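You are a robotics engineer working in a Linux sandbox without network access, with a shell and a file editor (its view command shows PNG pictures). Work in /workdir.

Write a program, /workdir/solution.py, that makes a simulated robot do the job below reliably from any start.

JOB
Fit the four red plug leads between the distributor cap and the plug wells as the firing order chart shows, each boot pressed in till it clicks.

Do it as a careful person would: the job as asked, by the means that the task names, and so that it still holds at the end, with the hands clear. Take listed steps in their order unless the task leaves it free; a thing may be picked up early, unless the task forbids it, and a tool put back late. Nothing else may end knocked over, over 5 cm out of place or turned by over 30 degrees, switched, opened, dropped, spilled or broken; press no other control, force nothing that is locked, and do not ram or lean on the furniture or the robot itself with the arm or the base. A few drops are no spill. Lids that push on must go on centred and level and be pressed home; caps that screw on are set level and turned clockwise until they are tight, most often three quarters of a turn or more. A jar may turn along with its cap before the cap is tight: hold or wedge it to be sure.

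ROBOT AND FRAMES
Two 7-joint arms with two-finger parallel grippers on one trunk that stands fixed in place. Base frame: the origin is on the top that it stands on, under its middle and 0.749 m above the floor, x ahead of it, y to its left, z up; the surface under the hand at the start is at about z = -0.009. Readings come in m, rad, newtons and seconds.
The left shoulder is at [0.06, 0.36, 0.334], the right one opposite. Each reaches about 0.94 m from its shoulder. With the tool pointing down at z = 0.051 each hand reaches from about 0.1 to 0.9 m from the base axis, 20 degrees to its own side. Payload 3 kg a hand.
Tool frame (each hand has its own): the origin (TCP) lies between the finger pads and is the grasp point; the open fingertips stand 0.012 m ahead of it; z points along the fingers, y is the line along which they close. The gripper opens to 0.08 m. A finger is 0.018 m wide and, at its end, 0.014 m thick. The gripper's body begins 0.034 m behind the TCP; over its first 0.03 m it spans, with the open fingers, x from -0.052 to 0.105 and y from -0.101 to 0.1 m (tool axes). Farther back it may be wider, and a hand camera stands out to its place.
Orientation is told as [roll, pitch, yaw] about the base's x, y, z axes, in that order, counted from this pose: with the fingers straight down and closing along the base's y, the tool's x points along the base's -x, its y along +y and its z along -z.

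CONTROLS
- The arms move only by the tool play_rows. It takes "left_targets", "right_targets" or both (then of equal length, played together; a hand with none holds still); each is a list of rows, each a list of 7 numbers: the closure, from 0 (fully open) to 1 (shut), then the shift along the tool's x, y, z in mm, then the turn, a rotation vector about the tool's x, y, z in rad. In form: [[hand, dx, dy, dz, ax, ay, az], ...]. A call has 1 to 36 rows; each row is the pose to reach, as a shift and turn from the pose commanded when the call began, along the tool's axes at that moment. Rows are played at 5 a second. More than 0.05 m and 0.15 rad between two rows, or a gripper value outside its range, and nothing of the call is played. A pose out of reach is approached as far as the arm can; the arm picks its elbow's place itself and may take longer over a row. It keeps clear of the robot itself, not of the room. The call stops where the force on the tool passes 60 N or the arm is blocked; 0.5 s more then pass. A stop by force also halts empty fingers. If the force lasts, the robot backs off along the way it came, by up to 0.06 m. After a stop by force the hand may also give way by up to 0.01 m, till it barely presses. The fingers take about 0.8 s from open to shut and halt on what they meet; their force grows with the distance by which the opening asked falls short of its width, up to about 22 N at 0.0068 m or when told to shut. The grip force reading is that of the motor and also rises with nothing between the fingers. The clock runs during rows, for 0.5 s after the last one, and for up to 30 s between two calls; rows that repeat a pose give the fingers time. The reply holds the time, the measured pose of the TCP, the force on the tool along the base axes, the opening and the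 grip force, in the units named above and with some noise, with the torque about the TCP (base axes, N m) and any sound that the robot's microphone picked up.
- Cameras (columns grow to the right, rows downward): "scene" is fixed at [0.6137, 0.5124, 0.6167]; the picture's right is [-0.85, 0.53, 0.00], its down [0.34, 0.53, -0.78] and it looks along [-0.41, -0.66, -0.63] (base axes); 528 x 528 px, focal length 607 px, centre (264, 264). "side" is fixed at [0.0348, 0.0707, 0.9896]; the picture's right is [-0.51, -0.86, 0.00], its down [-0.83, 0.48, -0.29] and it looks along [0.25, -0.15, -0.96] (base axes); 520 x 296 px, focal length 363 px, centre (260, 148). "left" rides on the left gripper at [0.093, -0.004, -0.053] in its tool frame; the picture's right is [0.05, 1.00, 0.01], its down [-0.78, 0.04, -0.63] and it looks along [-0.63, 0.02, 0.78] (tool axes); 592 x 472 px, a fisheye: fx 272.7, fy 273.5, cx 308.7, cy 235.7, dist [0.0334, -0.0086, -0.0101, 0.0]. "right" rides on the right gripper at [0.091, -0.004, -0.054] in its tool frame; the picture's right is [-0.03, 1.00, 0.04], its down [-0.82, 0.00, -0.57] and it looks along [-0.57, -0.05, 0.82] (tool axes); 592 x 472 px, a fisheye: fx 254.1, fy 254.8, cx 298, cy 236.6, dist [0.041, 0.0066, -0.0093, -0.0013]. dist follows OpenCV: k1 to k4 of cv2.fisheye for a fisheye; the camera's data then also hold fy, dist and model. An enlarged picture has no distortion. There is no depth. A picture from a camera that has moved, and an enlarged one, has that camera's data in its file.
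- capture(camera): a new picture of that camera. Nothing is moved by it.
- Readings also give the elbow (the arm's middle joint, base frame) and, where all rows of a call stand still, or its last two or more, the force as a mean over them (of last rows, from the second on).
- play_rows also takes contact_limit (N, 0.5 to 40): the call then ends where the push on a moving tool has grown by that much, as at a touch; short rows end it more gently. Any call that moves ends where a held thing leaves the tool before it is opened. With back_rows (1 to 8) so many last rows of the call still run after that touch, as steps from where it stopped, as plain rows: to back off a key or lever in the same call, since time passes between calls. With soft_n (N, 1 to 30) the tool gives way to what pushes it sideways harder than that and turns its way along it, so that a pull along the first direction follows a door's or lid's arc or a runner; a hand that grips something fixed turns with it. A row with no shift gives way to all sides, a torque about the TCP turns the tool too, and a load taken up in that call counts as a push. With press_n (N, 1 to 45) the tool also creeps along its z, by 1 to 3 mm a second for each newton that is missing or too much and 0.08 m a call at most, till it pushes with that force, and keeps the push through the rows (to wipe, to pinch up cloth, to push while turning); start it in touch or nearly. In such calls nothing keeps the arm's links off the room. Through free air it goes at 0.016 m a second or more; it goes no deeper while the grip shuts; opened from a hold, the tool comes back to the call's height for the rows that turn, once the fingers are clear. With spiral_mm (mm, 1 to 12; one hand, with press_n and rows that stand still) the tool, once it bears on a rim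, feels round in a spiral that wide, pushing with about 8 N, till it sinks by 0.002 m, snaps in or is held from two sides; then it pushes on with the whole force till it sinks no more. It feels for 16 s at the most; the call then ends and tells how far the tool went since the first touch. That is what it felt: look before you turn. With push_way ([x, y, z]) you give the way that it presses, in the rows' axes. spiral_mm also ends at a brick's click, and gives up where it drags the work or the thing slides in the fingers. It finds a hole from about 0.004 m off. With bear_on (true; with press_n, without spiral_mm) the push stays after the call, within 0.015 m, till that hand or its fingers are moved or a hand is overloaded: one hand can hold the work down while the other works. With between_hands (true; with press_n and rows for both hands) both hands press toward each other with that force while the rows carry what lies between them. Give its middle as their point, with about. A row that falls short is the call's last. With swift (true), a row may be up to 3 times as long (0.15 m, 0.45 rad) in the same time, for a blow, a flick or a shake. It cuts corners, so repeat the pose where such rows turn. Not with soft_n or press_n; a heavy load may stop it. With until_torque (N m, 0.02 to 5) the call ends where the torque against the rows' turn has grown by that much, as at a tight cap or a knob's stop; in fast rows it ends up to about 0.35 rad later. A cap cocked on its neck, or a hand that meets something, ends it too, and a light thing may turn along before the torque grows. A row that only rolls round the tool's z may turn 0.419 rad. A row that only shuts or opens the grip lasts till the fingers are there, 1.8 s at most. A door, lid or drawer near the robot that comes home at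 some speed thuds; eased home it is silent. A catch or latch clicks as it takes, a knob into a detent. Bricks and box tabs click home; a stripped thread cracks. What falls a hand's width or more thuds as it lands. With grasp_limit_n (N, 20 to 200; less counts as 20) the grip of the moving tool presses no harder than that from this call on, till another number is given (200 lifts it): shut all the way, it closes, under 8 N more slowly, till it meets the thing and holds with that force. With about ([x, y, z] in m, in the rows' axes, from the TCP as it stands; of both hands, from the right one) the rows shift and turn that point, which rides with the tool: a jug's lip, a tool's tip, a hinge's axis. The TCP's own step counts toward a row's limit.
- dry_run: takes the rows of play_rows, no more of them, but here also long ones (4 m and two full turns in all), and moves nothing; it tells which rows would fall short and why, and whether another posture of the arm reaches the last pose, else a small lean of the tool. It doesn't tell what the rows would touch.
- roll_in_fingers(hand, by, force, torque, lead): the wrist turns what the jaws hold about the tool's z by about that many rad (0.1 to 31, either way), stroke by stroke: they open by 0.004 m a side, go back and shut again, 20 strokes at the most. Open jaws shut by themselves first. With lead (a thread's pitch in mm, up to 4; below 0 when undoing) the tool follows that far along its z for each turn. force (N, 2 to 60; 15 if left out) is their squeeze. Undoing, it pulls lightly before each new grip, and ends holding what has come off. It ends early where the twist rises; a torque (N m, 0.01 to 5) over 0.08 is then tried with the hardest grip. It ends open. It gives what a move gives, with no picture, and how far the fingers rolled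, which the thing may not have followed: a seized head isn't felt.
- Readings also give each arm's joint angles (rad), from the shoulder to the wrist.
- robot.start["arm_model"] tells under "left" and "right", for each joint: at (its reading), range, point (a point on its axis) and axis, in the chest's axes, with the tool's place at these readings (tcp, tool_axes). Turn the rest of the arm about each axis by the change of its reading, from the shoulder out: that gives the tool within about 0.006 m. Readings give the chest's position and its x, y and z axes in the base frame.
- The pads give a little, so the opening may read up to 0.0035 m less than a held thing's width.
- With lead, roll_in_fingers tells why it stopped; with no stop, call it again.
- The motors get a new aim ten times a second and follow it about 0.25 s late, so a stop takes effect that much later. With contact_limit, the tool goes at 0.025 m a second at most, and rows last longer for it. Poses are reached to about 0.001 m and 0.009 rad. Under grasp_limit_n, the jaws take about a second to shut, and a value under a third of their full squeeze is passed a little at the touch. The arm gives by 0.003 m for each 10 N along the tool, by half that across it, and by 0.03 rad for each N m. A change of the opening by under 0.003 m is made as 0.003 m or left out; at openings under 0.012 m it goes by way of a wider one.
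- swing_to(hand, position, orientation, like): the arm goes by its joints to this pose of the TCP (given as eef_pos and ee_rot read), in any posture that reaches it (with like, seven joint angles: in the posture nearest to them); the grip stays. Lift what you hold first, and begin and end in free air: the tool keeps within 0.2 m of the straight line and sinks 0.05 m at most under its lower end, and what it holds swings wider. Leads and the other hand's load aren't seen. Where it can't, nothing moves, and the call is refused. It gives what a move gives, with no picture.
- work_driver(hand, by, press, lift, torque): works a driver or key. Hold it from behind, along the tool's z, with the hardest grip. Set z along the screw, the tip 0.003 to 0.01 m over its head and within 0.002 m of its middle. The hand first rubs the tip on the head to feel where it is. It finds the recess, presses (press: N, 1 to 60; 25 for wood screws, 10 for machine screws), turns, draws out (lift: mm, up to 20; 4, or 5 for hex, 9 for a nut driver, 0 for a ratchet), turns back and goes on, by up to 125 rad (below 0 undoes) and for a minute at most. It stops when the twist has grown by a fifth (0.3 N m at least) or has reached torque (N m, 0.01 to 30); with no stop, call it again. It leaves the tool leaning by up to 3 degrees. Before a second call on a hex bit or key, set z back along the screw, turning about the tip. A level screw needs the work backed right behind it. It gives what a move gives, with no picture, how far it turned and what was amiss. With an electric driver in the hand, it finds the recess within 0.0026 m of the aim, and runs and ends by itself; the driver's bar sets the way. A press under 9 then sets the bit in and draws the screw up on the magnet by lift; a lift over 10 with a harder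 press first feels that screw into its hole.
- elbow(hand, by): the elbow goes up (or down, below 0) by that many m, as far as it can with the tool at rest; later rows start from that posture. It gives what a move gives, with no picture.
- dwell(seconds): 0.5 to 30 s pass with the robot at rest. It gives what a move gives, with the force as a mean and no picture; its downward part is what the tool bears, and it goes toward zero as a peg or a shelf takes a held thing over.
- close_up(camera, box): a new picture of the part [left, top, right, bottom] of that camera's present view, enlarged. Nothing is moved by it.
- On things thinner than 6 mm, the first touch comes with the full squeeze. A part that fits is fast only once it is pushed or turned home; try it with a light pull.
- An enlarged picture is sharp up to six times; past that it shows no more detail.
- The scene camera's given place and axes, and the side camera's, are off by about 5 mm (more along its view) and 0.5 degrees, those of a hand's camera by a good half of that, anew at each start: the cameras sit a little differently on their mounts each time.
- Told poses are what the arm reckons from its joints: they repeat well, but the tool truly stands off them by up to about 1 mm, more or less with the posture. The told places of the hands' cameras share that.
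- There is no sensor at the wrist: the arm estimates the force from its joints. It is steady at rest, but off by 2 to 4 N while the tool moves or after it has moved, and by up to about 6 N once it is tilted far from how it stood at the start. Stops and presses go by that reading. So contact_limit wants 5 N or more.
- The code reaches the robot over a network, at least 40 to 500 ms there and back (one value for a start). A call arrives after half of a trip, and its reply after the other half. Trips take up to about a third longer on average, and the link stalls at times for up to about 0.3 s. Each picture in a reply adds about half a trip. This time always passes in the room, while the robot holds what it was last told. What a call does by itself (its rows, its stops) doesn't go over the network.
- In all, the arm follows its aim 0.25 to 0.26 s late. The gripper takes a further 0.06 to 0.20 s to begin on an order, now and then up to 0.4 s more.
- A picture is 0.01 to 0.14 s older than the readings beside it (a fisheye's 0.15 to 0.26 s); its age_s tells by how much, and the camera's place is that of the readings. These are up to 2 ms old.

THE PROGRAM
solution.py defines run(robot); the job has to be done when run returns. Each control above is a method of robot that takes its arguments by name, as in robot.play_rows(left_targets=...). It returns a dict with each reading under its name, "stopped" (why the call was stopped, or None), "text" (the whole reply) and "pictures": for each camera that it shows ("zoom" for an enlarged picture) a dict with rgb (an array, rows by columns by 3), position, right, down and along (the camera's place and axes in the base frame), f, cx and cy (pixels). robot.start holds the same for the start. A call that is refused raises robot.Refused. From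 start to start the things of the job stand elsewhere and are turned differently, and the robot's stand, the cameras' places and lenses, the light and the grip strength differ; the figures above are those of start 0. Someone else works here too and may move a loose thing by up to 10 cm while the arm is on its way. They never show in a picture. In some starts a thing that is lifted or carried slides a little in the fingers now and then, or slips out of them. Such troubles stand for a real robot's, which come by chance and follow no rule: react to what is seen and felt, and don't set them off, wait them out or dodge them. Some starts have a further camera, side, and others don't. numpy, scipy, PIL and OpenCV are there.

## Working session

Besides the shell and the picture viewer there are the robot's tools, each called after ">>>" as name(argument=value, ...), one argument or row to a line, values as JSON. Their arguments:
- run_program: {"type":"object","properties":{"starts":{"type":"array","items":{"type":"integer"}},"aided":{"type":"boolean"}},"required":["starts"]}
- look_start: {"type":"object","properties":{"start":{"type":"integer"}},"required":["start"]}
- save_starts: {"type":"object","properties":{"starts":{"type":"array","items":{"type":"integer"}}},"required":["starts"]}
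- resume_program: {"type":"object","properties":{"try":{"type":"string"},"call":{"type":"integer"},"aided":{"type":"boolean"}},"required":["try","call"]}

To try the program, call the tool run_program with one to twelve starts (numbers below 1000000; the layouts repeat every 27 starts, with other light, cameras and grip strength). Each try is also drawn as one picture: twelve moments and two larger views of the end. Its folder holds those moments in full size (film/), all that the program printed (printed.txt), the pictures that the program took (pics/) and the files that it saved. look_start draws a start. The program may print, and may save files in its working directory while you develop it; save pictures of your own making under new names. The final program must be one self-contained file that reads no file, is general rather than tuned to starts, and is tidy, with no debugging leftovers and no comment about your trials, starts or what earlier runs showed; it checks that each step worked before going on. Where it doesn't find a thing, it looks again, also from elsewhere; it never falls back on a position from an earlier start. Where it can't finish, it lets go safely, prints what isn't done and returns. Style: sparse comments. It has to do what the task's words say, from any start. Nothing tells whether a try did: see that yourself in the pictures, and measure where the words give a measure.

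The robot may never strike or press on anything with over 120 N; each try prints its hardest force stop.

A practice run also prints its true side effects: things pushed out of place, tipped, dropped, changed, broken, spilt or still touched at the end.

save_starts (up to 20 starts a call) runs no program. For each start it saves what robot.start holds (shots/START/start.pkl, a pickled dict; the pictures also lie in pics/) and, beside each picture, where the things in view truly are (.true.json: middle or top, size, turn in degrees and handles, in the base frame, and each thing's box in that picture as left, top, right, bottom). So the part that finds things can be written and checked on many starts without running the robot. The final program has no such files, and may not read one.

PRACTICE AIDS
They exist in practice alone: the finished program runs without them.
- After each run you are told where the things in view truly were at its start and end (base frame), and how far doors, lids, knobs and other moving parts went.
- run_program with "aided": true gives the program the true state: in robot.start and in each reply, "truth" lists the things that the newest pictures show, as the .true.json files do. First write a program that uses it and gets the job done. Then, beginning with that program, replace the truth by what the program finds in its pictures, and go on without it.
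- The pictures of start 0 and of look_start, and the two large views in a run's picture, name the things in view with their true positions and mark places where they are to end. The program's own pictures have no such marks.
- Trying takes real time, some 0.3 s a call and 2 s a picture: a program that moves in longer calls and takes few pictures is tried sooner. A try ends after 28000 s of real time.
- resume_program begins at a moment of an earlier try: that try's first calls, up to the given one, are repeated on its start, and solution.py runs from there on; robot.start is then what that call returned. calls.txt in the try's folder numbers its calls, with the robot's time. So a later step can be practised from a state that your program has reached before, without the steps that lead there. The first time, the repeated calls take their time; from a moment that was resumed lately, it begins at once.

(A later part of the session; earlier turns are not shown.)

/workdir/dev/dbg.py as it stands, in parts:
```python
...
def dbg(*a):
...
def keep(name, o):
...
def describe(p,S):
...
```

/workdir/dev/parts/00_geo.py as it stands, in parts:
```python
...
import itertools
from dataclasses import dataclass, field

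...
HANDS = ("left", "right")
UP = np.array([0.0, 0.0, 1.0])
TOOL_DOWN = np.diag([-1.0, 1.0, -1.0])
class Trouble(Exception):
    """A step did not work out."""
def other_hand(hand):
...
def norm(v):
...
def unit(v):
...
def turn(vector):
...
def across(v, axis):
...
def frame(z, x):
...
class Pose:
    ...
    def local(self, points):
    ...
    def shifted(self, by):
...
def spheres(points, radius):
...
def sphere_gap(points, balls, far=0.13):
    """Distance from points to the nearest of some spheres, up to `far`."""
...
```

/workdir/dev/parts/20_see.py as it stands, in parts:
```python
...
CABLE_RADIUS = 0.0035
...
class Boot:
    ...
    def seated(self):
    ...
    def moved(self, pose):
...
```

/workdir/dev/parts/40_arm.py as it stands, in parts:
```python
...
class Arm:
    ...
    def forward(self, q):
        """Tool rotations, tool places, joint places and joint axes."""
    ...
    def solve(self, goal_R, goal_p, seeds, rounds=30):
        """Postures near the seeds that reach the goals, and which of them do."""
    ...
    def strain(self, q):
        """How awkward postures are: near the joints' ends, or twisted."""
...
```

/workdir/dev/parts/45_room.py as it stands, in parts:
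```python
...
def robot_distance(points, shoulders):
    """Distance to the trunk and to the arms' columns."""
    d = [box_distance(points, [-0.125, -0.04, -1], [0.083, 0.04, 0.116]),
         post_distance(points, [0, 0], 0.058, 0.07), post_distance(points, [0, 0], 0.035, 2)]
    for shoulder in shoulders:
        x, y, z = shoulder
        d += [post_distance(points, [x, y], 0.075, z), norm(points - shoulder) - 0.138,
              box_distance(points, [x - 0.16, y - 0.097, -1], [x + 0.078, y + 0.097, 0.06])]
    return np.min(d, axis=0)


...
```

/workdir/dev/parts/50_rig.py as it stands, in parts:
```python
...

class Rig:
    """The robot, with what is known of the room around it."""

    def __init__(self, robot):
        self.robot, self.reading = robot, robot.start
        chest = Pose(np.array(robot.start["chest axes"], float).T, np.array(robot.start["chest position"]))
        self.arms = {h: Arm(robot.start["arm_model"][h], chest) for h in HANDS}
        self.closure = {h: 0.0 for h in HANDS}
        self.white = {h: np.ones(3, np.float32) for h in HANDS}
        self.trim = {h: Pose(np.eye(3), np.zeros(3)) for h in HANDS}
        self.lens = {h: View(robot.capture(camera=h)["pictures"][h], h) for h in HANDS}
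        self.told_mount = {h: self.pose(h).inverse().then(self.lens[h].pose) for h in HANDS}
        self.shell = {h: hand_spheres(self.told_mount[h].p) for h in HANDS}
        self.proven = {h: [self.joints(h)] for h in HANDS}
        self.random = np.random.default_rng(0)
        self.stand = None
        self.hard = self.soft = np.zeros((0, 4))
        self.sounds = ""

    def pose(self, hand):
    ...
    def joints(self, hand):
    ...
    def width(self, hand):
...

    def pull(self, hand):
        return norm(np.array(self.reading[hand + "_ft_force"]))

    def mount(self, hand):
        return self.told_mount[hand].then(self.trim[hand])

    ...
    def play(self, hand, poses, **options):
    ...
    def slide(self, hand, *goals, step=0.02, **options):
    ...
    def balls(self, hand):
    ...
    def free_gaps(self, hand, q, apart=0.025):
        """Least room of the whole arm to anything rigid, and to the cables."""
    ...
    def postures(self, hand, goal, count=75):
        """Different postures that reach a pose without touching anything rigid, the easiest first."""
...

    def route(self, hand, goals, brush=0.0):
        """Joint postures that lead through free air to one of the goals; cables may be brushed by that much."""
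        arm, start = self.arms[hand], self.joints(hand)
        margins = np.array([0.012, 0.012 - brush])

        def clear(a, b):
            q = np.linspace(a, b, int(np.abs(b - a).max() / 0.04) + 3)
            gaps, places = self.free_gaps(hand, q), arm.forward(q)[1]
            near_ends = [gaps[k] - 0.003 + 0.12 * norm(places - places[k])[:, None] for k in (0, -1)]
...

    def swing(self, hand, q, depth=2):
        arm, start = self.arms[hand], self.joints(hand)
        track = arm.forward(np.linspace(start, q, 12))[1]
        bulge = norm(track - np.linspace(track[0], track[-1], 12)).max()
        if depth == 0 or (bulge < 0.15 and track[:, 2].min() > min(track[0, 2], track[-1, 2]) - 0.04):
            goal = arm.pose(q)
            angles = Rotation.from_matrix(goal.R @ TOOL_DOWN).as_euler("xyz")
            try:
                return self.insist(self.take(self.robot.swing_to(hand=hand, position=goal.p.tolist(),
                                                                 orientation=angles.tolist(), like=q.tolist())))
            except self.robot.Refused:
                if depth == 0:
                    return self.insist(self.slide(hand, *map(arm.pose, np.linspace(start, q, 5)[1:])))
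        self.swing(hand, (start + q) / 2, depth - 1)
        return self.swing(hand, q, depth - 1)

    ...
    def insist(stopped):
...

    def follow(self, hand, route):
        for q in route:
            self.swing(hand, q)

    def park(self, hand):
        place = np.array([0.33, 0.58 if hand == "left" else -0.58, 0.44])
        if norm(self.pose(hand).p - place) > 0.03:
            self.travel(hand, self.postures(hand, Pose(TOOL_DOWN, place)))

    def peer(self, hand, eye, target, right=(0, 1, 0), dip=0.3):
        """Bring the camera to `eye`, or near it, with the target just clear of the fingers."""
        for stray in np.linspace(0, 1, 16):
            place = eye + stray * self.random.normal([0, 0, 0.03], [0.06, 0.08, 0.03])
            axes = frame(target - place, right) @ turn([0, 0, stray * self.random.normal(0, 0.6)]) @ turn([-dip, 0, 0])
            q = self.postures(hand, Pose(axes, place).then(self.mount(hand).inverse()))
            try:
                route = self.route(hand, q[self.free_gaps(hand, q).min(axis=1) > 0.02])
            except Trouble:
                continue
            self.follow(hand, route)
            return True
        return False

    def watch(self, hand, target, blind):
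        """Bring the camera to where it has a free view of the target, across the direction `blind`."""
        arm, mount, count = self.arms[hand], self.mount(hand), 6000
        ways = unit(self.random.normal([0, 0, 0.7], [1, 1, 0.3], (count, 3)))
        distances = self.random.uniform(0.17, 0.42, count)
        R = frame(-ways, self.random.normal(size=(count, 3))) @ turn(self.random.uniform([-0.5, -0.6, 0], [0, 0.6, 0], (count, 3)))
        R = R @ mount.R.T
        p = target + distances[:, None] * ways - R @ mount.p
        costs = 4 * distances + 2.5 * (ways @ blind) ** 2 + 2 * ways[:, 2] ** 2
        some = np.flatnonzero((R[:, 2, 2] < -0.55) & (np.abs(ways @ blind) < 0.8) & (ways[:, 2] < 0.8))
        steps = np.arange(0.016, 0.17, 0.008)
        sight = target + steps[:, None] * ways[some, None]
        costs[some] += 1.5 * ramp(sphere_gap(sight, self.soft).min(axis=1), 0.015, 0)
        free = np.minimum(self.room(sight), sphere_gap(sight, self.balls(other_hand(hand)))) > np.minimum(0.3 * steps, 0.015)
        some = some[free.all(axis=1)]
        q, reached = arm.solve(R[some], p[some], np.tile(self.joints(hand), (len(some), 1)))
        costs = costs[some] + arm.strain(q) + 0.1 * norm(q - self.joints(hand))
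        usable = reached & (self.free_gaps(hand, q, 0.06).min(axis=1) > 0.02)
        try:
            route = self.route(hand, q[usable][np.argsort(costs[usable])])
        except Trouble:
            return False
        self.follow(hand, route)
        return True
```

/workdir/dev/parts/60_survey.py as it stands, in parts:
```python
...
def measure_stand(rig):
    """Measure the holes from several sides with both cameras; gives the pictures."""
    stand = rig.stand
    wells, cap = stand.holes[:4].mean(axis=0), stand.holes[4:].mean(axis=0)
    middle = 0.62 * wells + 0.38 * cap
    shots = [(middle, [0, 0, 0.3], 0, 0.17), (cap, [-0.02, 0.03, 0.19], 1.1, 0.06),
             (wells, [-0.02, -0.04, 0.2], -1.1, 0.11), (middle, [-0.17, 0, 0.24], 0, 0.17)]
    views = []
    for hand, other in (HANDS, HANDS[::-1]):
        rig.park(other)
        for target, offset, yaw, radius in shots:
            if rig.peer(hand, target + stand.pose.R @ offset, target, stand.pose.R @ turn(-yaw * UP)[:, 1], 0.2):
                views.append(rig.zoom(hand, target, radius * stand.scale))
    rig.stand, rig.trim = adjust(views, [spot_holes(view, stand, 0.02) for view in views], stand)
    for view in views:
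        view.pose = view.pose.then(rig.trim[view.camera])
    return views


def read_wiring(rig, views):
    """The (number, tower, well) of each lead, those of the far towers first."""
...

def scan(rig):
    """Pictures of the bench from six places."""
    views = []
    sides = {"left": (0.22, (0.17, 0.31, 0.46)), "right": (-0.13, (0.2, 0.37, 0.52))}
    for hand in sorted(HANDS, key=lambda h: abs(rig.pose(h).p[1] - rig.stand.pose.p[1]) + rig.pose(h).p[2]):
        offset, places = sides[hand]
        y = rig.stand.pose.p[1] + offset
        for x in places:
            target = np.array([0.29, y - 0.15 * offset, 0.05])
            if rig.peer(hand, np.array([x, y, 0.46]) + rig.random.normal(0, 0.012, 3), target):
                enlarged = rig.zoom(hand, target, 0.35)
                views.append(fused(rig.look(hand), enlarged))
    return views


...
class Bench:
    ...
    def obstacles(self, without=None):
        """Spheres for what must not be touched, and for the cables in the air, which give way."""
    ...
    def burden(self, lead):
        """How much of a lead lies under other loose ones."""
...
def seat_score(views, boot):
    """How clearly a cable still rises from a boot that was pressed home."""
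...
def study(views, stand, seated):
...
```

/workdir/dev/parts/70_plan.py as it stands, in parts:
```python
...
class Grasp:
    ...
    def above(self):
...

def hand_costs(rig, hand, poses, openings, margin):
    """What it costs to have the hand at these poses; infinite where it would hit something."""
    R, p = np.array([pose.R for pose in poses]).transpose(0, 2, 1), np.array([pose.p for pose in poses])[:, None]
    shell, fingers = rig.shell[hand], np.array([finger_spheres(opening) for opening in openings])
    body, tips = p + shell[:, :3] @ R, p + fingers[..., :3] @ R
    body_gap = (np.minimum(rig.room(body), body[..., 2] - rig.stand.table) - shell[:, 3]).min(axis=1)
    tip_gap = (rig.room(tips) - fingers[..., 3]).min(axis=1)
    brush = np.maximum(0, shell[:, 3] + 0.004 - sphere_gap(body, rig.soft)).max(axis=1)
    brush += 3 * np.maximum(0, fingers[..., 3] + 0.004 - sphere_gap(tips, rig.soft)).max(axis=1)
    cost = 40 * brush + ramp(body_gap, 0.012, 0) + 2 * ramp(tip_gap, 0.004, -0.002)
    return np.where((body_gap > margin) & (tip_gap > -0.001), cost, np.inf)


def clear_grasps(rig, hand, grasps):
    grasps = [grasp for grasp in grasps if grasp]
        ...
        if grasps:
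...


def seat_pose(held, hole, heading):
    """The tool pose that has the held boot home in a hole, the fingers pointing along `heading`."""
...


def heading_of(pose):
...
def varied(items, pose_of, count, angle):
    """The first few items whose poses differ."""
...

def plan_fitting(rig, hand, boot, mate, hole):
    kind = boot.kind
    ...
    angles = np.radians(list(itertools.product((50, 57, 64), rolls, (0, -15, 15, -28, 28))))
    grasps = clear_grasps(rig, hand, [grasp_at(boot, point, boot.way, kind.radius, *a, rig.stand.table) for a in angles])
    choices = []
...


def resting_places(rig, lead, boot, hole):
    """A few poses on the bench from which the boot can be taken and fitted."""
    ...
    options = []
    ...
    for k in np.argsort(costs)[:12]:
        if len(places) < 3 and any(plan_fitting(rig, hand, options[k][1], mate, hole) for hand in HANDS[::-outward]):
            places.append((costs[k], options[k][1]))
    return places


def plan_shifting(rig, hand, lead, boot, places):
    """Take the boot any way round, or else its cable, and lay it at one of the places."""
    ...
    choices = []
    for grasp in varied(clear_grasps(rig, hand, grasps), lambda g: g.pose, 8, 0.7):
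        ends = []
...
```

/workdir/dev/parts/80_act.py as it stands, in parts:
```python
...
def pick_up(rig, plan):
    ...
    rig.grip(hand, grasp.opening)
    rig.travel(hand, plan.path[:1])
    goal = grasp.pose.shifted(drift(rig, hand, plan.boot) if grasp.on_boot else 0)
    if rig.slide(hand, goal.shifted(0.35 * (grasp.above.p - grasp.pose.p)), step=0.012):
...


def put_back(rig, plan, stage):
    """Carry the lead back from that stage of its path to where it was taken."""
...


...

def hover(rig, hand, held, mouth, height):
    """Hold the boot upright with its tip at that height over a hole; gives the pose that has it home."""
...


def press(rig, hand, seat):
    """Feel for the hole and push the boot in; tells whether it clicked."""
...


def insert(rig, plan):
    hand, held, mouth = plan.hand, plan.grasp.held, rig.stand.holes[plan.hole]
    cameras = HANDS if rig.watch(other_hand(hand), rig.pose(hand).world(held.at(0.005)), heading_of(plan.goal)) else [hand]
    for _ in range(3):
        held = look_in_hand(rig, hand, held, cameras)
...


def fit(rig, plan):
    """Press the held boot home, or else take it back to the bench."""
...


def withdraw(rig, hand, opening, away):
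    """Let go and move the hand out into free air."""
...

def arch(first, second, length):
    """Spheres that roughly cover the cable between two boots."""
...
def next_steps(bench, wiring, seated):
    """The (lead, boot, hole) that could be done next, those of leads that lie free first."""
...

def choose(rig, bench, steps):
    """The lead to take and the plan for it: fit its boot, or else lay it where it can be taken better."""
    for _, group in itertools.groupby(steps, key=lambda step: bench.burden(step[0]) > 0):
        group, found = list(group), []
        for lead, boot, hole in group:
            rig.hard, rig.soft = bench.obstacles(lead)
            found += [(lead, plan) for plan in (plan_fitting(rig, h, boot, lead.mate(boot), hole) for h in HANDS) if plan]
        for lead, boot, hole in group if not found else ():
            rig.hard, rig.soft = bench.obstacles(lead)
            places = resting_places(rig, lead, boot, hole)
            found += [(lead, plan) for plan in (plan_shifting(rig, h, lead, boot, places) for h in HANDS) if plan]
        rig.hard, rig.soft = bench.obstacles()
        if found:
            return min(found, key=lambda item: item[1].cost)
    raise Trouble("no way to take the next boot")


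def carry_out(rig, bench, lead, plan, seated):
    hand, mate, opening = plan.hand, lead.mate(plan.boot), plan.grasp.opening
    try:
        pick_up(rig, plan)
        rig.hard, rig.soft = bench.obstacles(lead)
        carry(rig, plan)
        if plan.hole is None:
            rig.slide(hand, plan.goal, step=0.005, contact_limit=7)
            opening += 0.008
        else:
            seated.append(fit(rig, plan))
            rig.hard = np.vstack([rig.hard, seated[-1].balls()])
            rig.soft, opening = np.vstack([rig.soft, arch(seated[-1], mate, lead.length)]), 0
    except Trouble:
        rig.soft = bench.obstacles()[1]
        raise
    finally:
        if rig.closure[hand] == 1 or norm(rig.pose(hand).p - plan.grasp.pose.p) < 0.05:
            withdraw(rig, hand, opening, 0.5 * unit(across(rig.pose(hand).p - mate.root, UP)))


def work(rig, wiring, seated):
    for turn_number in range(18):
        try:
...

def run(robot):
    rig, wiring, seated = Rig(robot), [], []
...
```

View /workdir/dev/v.png

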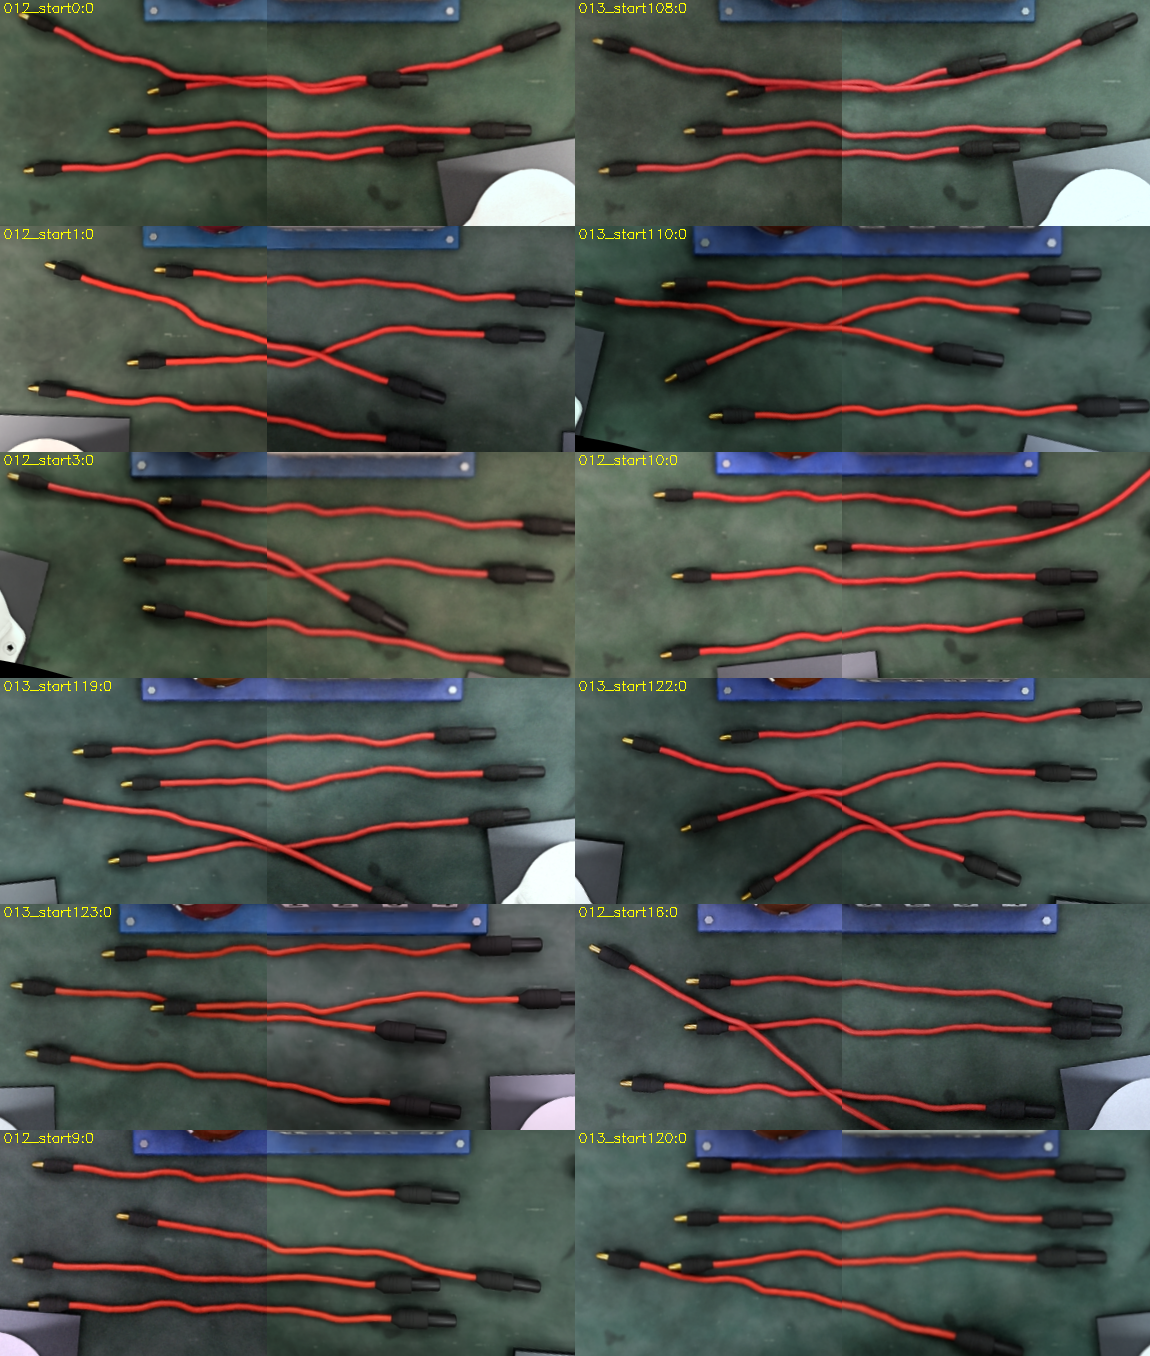

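```bash
cd /workdir; python3 - <<'EOF'
def sub(p, a, b, new):
    s=open(p).read(); i=s.index(a); j=s.index(b,i) if b else len(s); open(p,'w').write(s[:i]+new+s[j:])
def rep(p, a, b):
    s=open(p).read(); assert s.count(a)==1,(a,s.count(a)); open(p,'w').write(s.replace(a,b))
open('dev/ed.py','w').write('''def sub(p, a, b, new):
    p='/workdir/dev/parts/'+p+'.py'; s=open(p).read(); i=s.index(a); j=s.index(b,i) if b else len(s); open(p,'w').write(s[:i]+new+s[j:])
def rep(p, a, b):
    p='/workdir/dev/parts/'+p+'.py'; s=open(p).read(); assert s.count(a)==1,(a,s.count(a)); open(p,'w').write(s.replace(a,b))
''')
exec(open('dev/ed.py').read())
rep('45_room','[x, y], 0.075, z)','[x, y], 0.102, z)')
sub('50_rig','    def pull(','    def mount(','''    def force(self, hand):
        return np.array(self.reading[hand + "_ft_force"], float)

''')
rep('50_rig','''        self.sounds = ""
''','''        self.sounds, self.failed = "", []
''')
sub('50_rig','    def route(','    def swing(','''    def passable(self, hand, start, ends):
        """Which swings from one posture to others keep clear, and the room at both their ends."""
        ends = np.atleast_2d(ends)
        q = np.linspace(start + 0 * ends, ends, int(np.abs(ends - start).max() / 0.04) + 3).reshape(-1, 7)
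        gaps = self.free_gaps(hand, q).reshape(-1, len(ends), 2)
        places = self.arms[hand].forward(q)[1].reshape(-1, len(ends), 3)
        near_ends = np.min([gaps[k] - 0.003 + 0.12 * norm(places - places[k])[..., None] for k in (0, -1)], axis=0)
        return np.all(gaps >= np.minimum(MARGINS, near_ends), axis=(0, 2)), gaps[0], gaps[-1]

    def way_out(self, hand, q):
        """Postures that lead from q, step by step, up into the free air above the work."""
        arm, chain, count = self.arms[hand], [q], 40
        for _ in range(14):
            pose = arm.pose(chain[-1])
            if pose.p[2] > self.stand.table + 0.32:
                break
            size, noise = self.random.uniform(0.2, 1, (count, 1)), self.random.normal(size=(count, 13))
            ends = arm.solve(turn(0.15 * size * noise[:, :3]) @ pose.R, pose.p + size * (0.05 * UP + 0.035 * noise[:, 3:6]),
                             chain[-1] + 0.08 * size * noise[:, 6:], 3)[0]
            clear, before, after = self.passable(hand, chain[-1], ends)
            clear &= np.all(after >= np.minimum(MARGINS, before), axis=1)
            merit = arm.forward(ends)[1][:, 2] + np.minimum(after, 0.04) @ [1.5, 2.5] - 0.02 * arm.strain(ends)
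            if clear.any():
                chain.append(ends[clear][merit[clear].argmax()])
        return chain

    def bridge(self, hand, start, goal):
        """Up to two postures by which the arm gets from start to goal; None if there are none."""
        arm = self.arms[hand]
        if self.passable(hand, start, goal)[0]:
            return []
        for spread in (0.3, 0.5, 0.8):
            nodes = start + self.random.uniform(0, 1, (80, 1)) * (goal - start) + self.random.normal(0, spread, (80, 7))
            nodes = np.clip(nodes, arm.low + 0.15, arm.high - 0.15)
            nodes = nodes[np.all(self.free_gaps(hand, nodes) > MARGINS + 0.01, axis=1)]
            nodes = nodes[np.argsort(norm(nodes - start) + norm(nodes - goal))][:12]
            first, last = ([k for k, node in enumerate(nodes) if self.passable(hand, end, node)[0]] for end in (start, goal))
            for i, j in sorted(itertools.product(first, last), key=lambda ij: (ij[0] != ij[1], sum(ij)))[:12]:
                if i == j or self.passable(hand, nodes[i], nodes[j])[0]:
                    return [nodes[i], nodes[j]][i == j:]
        return None

    def straightened(self, hand, chain):
        """The chain without its first posture and without those that can be skipped."""
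        route, at = [], 0
        while at < len(chain) - 1:
            skips = (k for k in range(len(chain) - 1, at + 1, -1) if self.passable(hand, chain[at], chain[k])[0])
            at = next(skips, at + 1)
            route.append(chain[at])
        return route

    def route(self, hand, goals):
        """Postures that lead through free air to one of the goals; None if there are none."""
        for goal in goals[:4]:
            if self.passable(hand, self.joints(hand), goal)[0]:
                return [goal]
        for goal in itertools.islice(itertools.cycle(goals), 4):
            up, down = self.way_out(hand, self.joints(hand)), self.way_out(hand, goal)[::-1]
            between = self.bridge(hand, up[-1], down[0])
            if between is not None:
                return self.straightened(hand, up + between + down)
        return None

    def follow(self, hand, route):
        """Swing along a route; where the arm is caught, it goes back and shuns that spot."""
        trail = [self.joints(hand)]
        try:
            for q in route:
                self.swing(hand, q)
                if norm(self.force(hand)) > 14:
                    raise Trouble("something pulled at the %s hand" % hand)
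                trail.append(q)
        except Trouble:
            self.soft = np.vstack([self.soft, spheres(self.pose(hand).p, 0.02)])
            for q in trail[::-1]:
                self.swing(hand, q)
            raise

    def travel(self, hand, goals):
        """Go to one of the postures; tells whether there was a way."""
        route = self.route(hand, goals)
        self.follow(hand, route or [])
        return route is not None

    def rise(self, hand):
        self.follow(hand, self.straightened(hand, self.way_out(hand, self.joints(hand))))

''')
sub('50_rig','''    def follow(self, hand, route):
        for q in route:
            self.swing(hand, q)
''','    def park','')
rep('50_rig','''        if norm(self.pose(hand).p - place) > 0.03:
            self.travel(hand, self.postures(hand, Pose(TOOL_DOWN, place)))
''','''        if norm(self.pose(hand).p - place) > 0.03 and not self.travel(hand, self.postures(hand, Pose(TOOL_DOWN, place))):
            raise Trouble("no free way for the %s arm" % hand)
''')
rep('50_rig','''            try:
                route = self.route(hand, q[self.free_gaps(hand, q).min(axis=1) > 0.02])
            except Trouble:
                continue
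            self.follow(hand, route)
            return True
''','''            if self.travel(hand, q[self.free_gaps(hand, q).min(axis=1) > 0.02]):
                return True
''')
sub('50_rig','''        try:
            route = self.route(hand, q[usable]''',None,'''        return self.travel(hand, q[usable][np.argsort(costs[usable])])
''')
rep('50_rig','''class Rig:''','''MARGINS = np.array([0.012, 0.02])  # room kept to rigid things and to cables


class Rig:''')

# planning
rep('70_plan','''def hand_costs(rig, hand, poses, openings, margin):
    """What it costs to have the hand at these poses; infinite where it would hit something."""
''','''def hand_costs(rig, hand, poses, openings, margin, cable=()):
    """What it costs to have the hand at these poses; infinite where it would hit something."""
''')
rep('70_plan','''    brush = np.maximum(0, shell[:, 3] + 0.004 - sphere_gap(body, rig.soft)).max(axis=1)
''','''    cables = np.vstack([rig.soft, spheres(cable, CABLE_RADIUS)])
    brush = np.maximum(0, shell[:, 3] + 0.004 - sphere_gap(body, cables)).max(axis=1)
''')
rep('70_plan','cost = 40 * brush +','cost = 40 * brush + (brush / 0.012) ** 2 +')
sub('70_plan','def clear_grasps','def seat_pose','''def regret(rig, hand, grasp):
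    """Extra cost of a grasp for being like those that went wrong."""
    return sum(0.7 + (plan.hand == hand) * (0.7 + (norm(plan.grasp.pose.R - grasp.pose.R).max() < 0.3))
               for plan in rig.failed if norm(plan.grasp.pose.p - grasp.pose.p) < 0.02)


def clear_grasps(rig, hand, grasps, cable):
    """Those of the grasps that the hand has room for, the best first."""
    grasps = [replace(g, cost=g.cost + regret(rig, hand, g)) for g in grasps if g]
    for height, share in ((0, 1), (0, 0.3), (0.5, 1), (1, 1)):
        if grasps:
            poses = [g.pose.shifted(height * (g.above.p - g.pose.p)) for g in grasps]
            costs = hand_costs(rig, hand, poses, [share * g.opening for g in grasps], 0.003, cable)
            grasps = [replace(g, cost=g.cost + c / 2) for g, c in zip(grasps, costs) if c < np.inf]
    return sorted(grasps, key=lambda grasp: grasp.cost)


''')
rep('00_geo','dataclass, field','dataclass, replace')
rep('70_plan','def plan_fitting(rig, hand, boot, mate, hole):','def plan_fitting(rig, hand, boot, mate, hole, cable=()):')
rep('70_plan','rig.stand.table) for a in angles])','rig.stand.table) for a in angles], cable)')
rep('70_plan','varied(clear_grasps(rig, hand, grasps),','varied(clear_grasps(rig, hand, grasps, line),')
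rep('70_plan','''        if len(places) < 3 and any(plan_fitting(rig, hand, options[k][1], mate, hole) for hand in HANDS[::-outward]):
            places.append((costs[k], options[k][1]))
''','''        plans = [plan for plan in (plan_fitting(rig, hand, options[k][1], mate, hole) for hand in HANDS) if plan]
        if plans:
            places.append((costs[k] - costs.min() + min(plan.cost for plan in plans), options[k][1]))
        if len(places) == 3:
            break
''')

# acting
rep('80_act','''    rig.travel(hand, plan.path[:1])
''','''    if not rig.travel(hand, plan.path[:1]):
        raise Trouble("no free way to the lead")
''')
sub('80_act','def put_back','def hover','''def set_down(rig, hand, pose):
    rig.slide(hand, pose, step=0.005, contact_limit=7)


def carry(rig, plan):
    try:
        rig.follow(plan.hand, plan.path[1:])
    except Trouble:
        if norm(rig.pose(plan.hand).p - plan.grasp.above.p) < 0.02:
            set_down(rig, plan.hand, plan.grasp.pose)
        raise
    if rig.width(plan.hand) < 0.002:
        raise Trouble("the lead slipped out of the fingers")


''')
sub('80_act','def press','def insert','''def press(rig, hand, seat, kind):
    """Feel for the hole and push the boot in, step by step harder and without side load; tells whether it clicked."""
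    rig.sounds, rest, down, eased = "", rig.force(hand), (seat.R.T @ -UP).tolist(), 0
    rig.play(hand, [rig.pose(hand)] * 11, press_n=28, spiral_mm=4, push_way=down)
    for step in range(8):
        off, force = rig.pose(hand).p - seat.p, rig.force(hand)
        dbg("PRESS", rig.sounds, (off @ frame(UP, heading_of(seat)) * 1000).round(1), (force - rest).round())
        entered = norm(off[:2]) < 0.004 and -0.004 < off[2] < kind.plug - 0.005
        if "snap" in rig.sounds or not entered or norm(force) > 53:
            break
        ease = 0.0002 * across(force - rest, UP)
        eased = eased + ease
        if step < 2:
            rig.play(hand, [rig.pose(hand).shifted(ease)] * 8, press_n=45, push_way=down)
        else:
            rig.play(hand, [rig.pose(hand).shifted(ease - 0.0012 * UP)] * 3)
    if (rig.force(hand) - rest)[2] > 10:
        rig.play(hand, [rig.pose(hand).shifted(-eased)] * 8, press_n=max(rest[2], 0) + 4, push_way=down)
    return "snap" in rig.sounds


''')
rep('80_act','press(rig, hand, seat):','press(rig, hand, seat, held.kind):')
rep('80_act','''def insert(rig, plan):''','''def insert(rig, plan, cameras):''')
sub('80_act','    cameras = HANDS if rig.watch','    for _ in range(3):','')
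sub('80_act','def fit(','def withdraw','''def arch(first, second, length, play):
    """Spheres that cover the cable from a boot to its mate, which is dragged along if it is loose."""
    t, span = np.linspace(0, 1, 30)[:, None], across(second.root - first.root, UP)
    end = second.root - (not second.seated) * max(0, norm(span) - 0.65 * length) * unit(span)
    for lever in np.arange(0.02, 0.4, 0.01):
        line = ((1 - t) ** 2 * (1 + 2 * t) * first.root + t ** 2 * (3 - 2 * t) * end
                - 3 * lever * t * (1 - t) * ((1 - t) * first.way + t * second.seated * second.way))
        if norm(np.diff(line, axis=0)).sum() > length:
            break
    return np.hstack([line, CABLE_RADIUS + play * (4 * t * (1 - t) if second.seated else t)])


def fit(rig, lead, plan):
    """Press the held boot home under the other hand's camera, or else take it back to the bench."""
    hand, other, boot = plan.hand, other_hand(plan.hand), plan.grasp.held.moved(rig.pose(plan.hand))
    cable = arch(boot, lead.mate(boot), lead.length, 0.07)
    try:
        with rig.minding(cable):
            watched = rig.watch(other, boot.at(0.005), heading_of(plan.goal), cable)
        return insert(rig, plan, HANDS if watched else [hand])
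    except Trouble as trouble:
        dbg("TROUBLE0", trouble)
        if rig.width(hand) > 0.002:
            rig.insist(rig.slide(hand, rig.arms[hand].pose(plan.path[-1]), step=0.008))
            with rig.minding(cable):
                rig.park(other)
            rig.follow(hand, plan.path[-2::-1])
            set_down(rig, hand, plan.grasp.pose)
        raise
    finally:
        with rig.minding(cable):
            rig.rise(other)


''')
sub('80_act','def arch(first, second, length):','# -----','')
sub('80_act','def choose','def run(','''def choose(rig, bench, steps):
    """The lead to take and the plan for it: fit its boot, or else lay it where it can be taken better."""
    for _, group in itertools.groupby(steps, key=lambda step: bench.burden(step[0]) > 0):
        group, found = list(group), []
        for lead, boot, hole in group:
            rig.hard, rig.soft = bench.obstacles(lead)
            plans = (plan_fitting(rig, hand, boot, lead.mate(boot), hole, lead.line) for hand in HANDS)
            found += [(lead, plan) for plan in plans if plan]
        for lead, boot, hole in group if all(plan.cost > 7 for _, plan in found) else ():
            rig.hard, rig.soft = bench.obstacles(lead)
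            places = resting_places(rig, lead, boot, hole)
            found += [(lead, plan) for plan in (plan_shifting(rig, h, lead, boot, places) for h in HANDS) if plan]
        rig.hard, rig.soft = bench.obstacles()
        if found:
            return min(found, key=lambda item: item[1].cost)
    raise Trouble("no way to take the next boot" if steps else "the next lead was not made out")


def carry_out(rig, bench, lead, plan, seated):
    hand, mate, opening = plan.hand, lead.mate(plan.boot), plan.grasp.opening
    try:
        pick_up(rig, plan)
        rig.hard, rig.soft = bench.obstacles(lead)
        carry(rig, plan)
        if plan.hole is None:
            set_down(rig, hand, plan.goal)
            opening += 0.008
        else:
            seated.append(fit(rig, lead, plan))
            rig.hard, opening = np.vstack([rig.hard, seated[-1].balls()]), 0
    finally:
        if rig.closure[hand] == 1 or norm(rig.pose(hand).p - plan.grasp.pose.p) < 0.05:
            boot = plan.grasp.held.moved(rig.pose(hand))
            if mate.seated or not opening:
                rig.soft = np.vstack([rig.soft, arch(boot, mate, lead.length, 0.025)])
            withdraw(rig, hand, opening, 0.5 * unit(across(boot.root - mate.root, UP)))


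def work(rig, wiring, seated):
    setbacks = 0
    for turn_number in range(20):
        plan = None
        try:
            views = scan(rig, 0.012 * min(1 + setbacks, 4))
            dbg("CHECK", [round(float(seat_score(views, boot)), 2) for boot in seated])
            seated[:] = [boot for boot in seated if seat_score(views, boot) > 0.35]
            bench = study(views, rig.stand, seated)
            rig.hard, rig.soft = bench.obstacles()
            keep("scan%02d" % turn_number, dict(views=views, stand=rig.stand, seated=seated, boots=bench.boots, cloud=bench.cloud, leads=bench.leads, call=len(rig.robot.calls)))
            dbg("SCAN", turn_number, len(views), " ".join("%s%.2f" % (b.kind.name[0], b.score) for b in bench.boots if not b.seated), [(l.short.hole, l.long.hole, round(float(l.length), 3), int(bench.burden(l))) for l in bench.leads])
            if len(seated) == 8 or setbacks == 6:
                return
            lead, plan = choose(rig, bench, next_steps(bench, wiring, seated))
            dbg("PLAN", turn_number, "h%s" % plan.hole, plan.boot.kind.name, rig.stand.pose.local(plan.boot.middle).round(3), plan.boot.way.round(2), describe(plan, rig.stand), "#%d" % len(rig.robot.calls))
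            carry_out(rig, bench, lead, plan, seated)
            setbacks = 0
        except Trouble as trouble:
            dbg("TROUBLE", trouble)
            print("Looking again: %s." % trouble)
            setbacks += 1
            rig.failed += [plan] if plan else []


''')
rep('60_survey','''def scan(rig):
    """Pictures of the bench from six places."""''','''def scan(rig, stray):
    """Pictures of the bench from six places, which vary by about `stray`."""''')
rep('60_survey','rig.random.normal(0, 0.012, 3)','rig.random.normal(0, stray, 3) * [1, 1, 0.3]')
rep('60_survey','''    return views


def bystanders''','''    if len(views) < 4:
        raise Trouble("the cameras could not be brought over the bench")
    return views


def bystanders''')
EOF
grep -n "def watch" -A24 dev/parts/50_rig.py | tail -14; grep -n "def withdraw" -A10 dev/parts/80_act.py
```

```text
287-        R = frame(-ways, self.random.normal(size=(count, 3))) @ turn(self.random.uniform([-0.5, -0.6, 0], [0, 0.6, 0], (count, 3)))
288-        R = R @ mount.R.T
289-        p = target + distances[:, None] * ways - R @ mount.p
290-        costs = 4 * distances + 2.5 * (ways @ blind) ** 2 + 2 * ways[:, 2] ** 2
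291-        some = np.flatnonzero((R[:, 2, 2] < -0.55) & (np.abs(ways @ blind) < 0.8) & (ways[:, 2] < 0.8))
292-        steps = np.arange(0.016, 0.17, 0.008)
293-        sight = target + steps[:, None] * ways[some, None]
294-        costs[some] += 1.5 * ramp(sphere_gap(sight, self.soft).min(axis=1), 0.015, 0)
295-        free = np.minimum(self.room(sight), sphere_gap(sight, self.balls(other_hand(hand)))) > np.minimum(0.3 * steps, 0.015)
296-        some = some[free.all(axis=1)]
297-        q, reached = arm.solve(R[some], p[some], np.tile(self.joints(hand), (len(some), 1)))
298-        costs = costs[some] + arm.strain(q) + 0.1 * norm(q - self.joints(hand))
299-        usable = reached & (self.free_gaps(hand, q, 0.06).min(axis=1) > 0.02)
300-        return self.travel(hand, q[usable][np.argsort(costs[usable])])
178:def withdraw(rig, hand, opening, away):
179-    """Let go and move the hand out into free air."""
180-    rig.grip(hand, max(opening, rig.width(hand) + 0.009))
181-    backward = -rig.pose(hand).R[:, 2]
182-    rig.back_off(hand, 0.035, backward)
183-    if hand_costs(rig, hand, [rig.pose(hand)], [0.06], 0)[0] < 0.5:
184-        rig.grip(hand, 0.06)
185-    rig.back_off(hand, 0.06, backward + 0.5 * UP + away)
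186-
187-
188-# ---------------------------------------------------------------- the job
```

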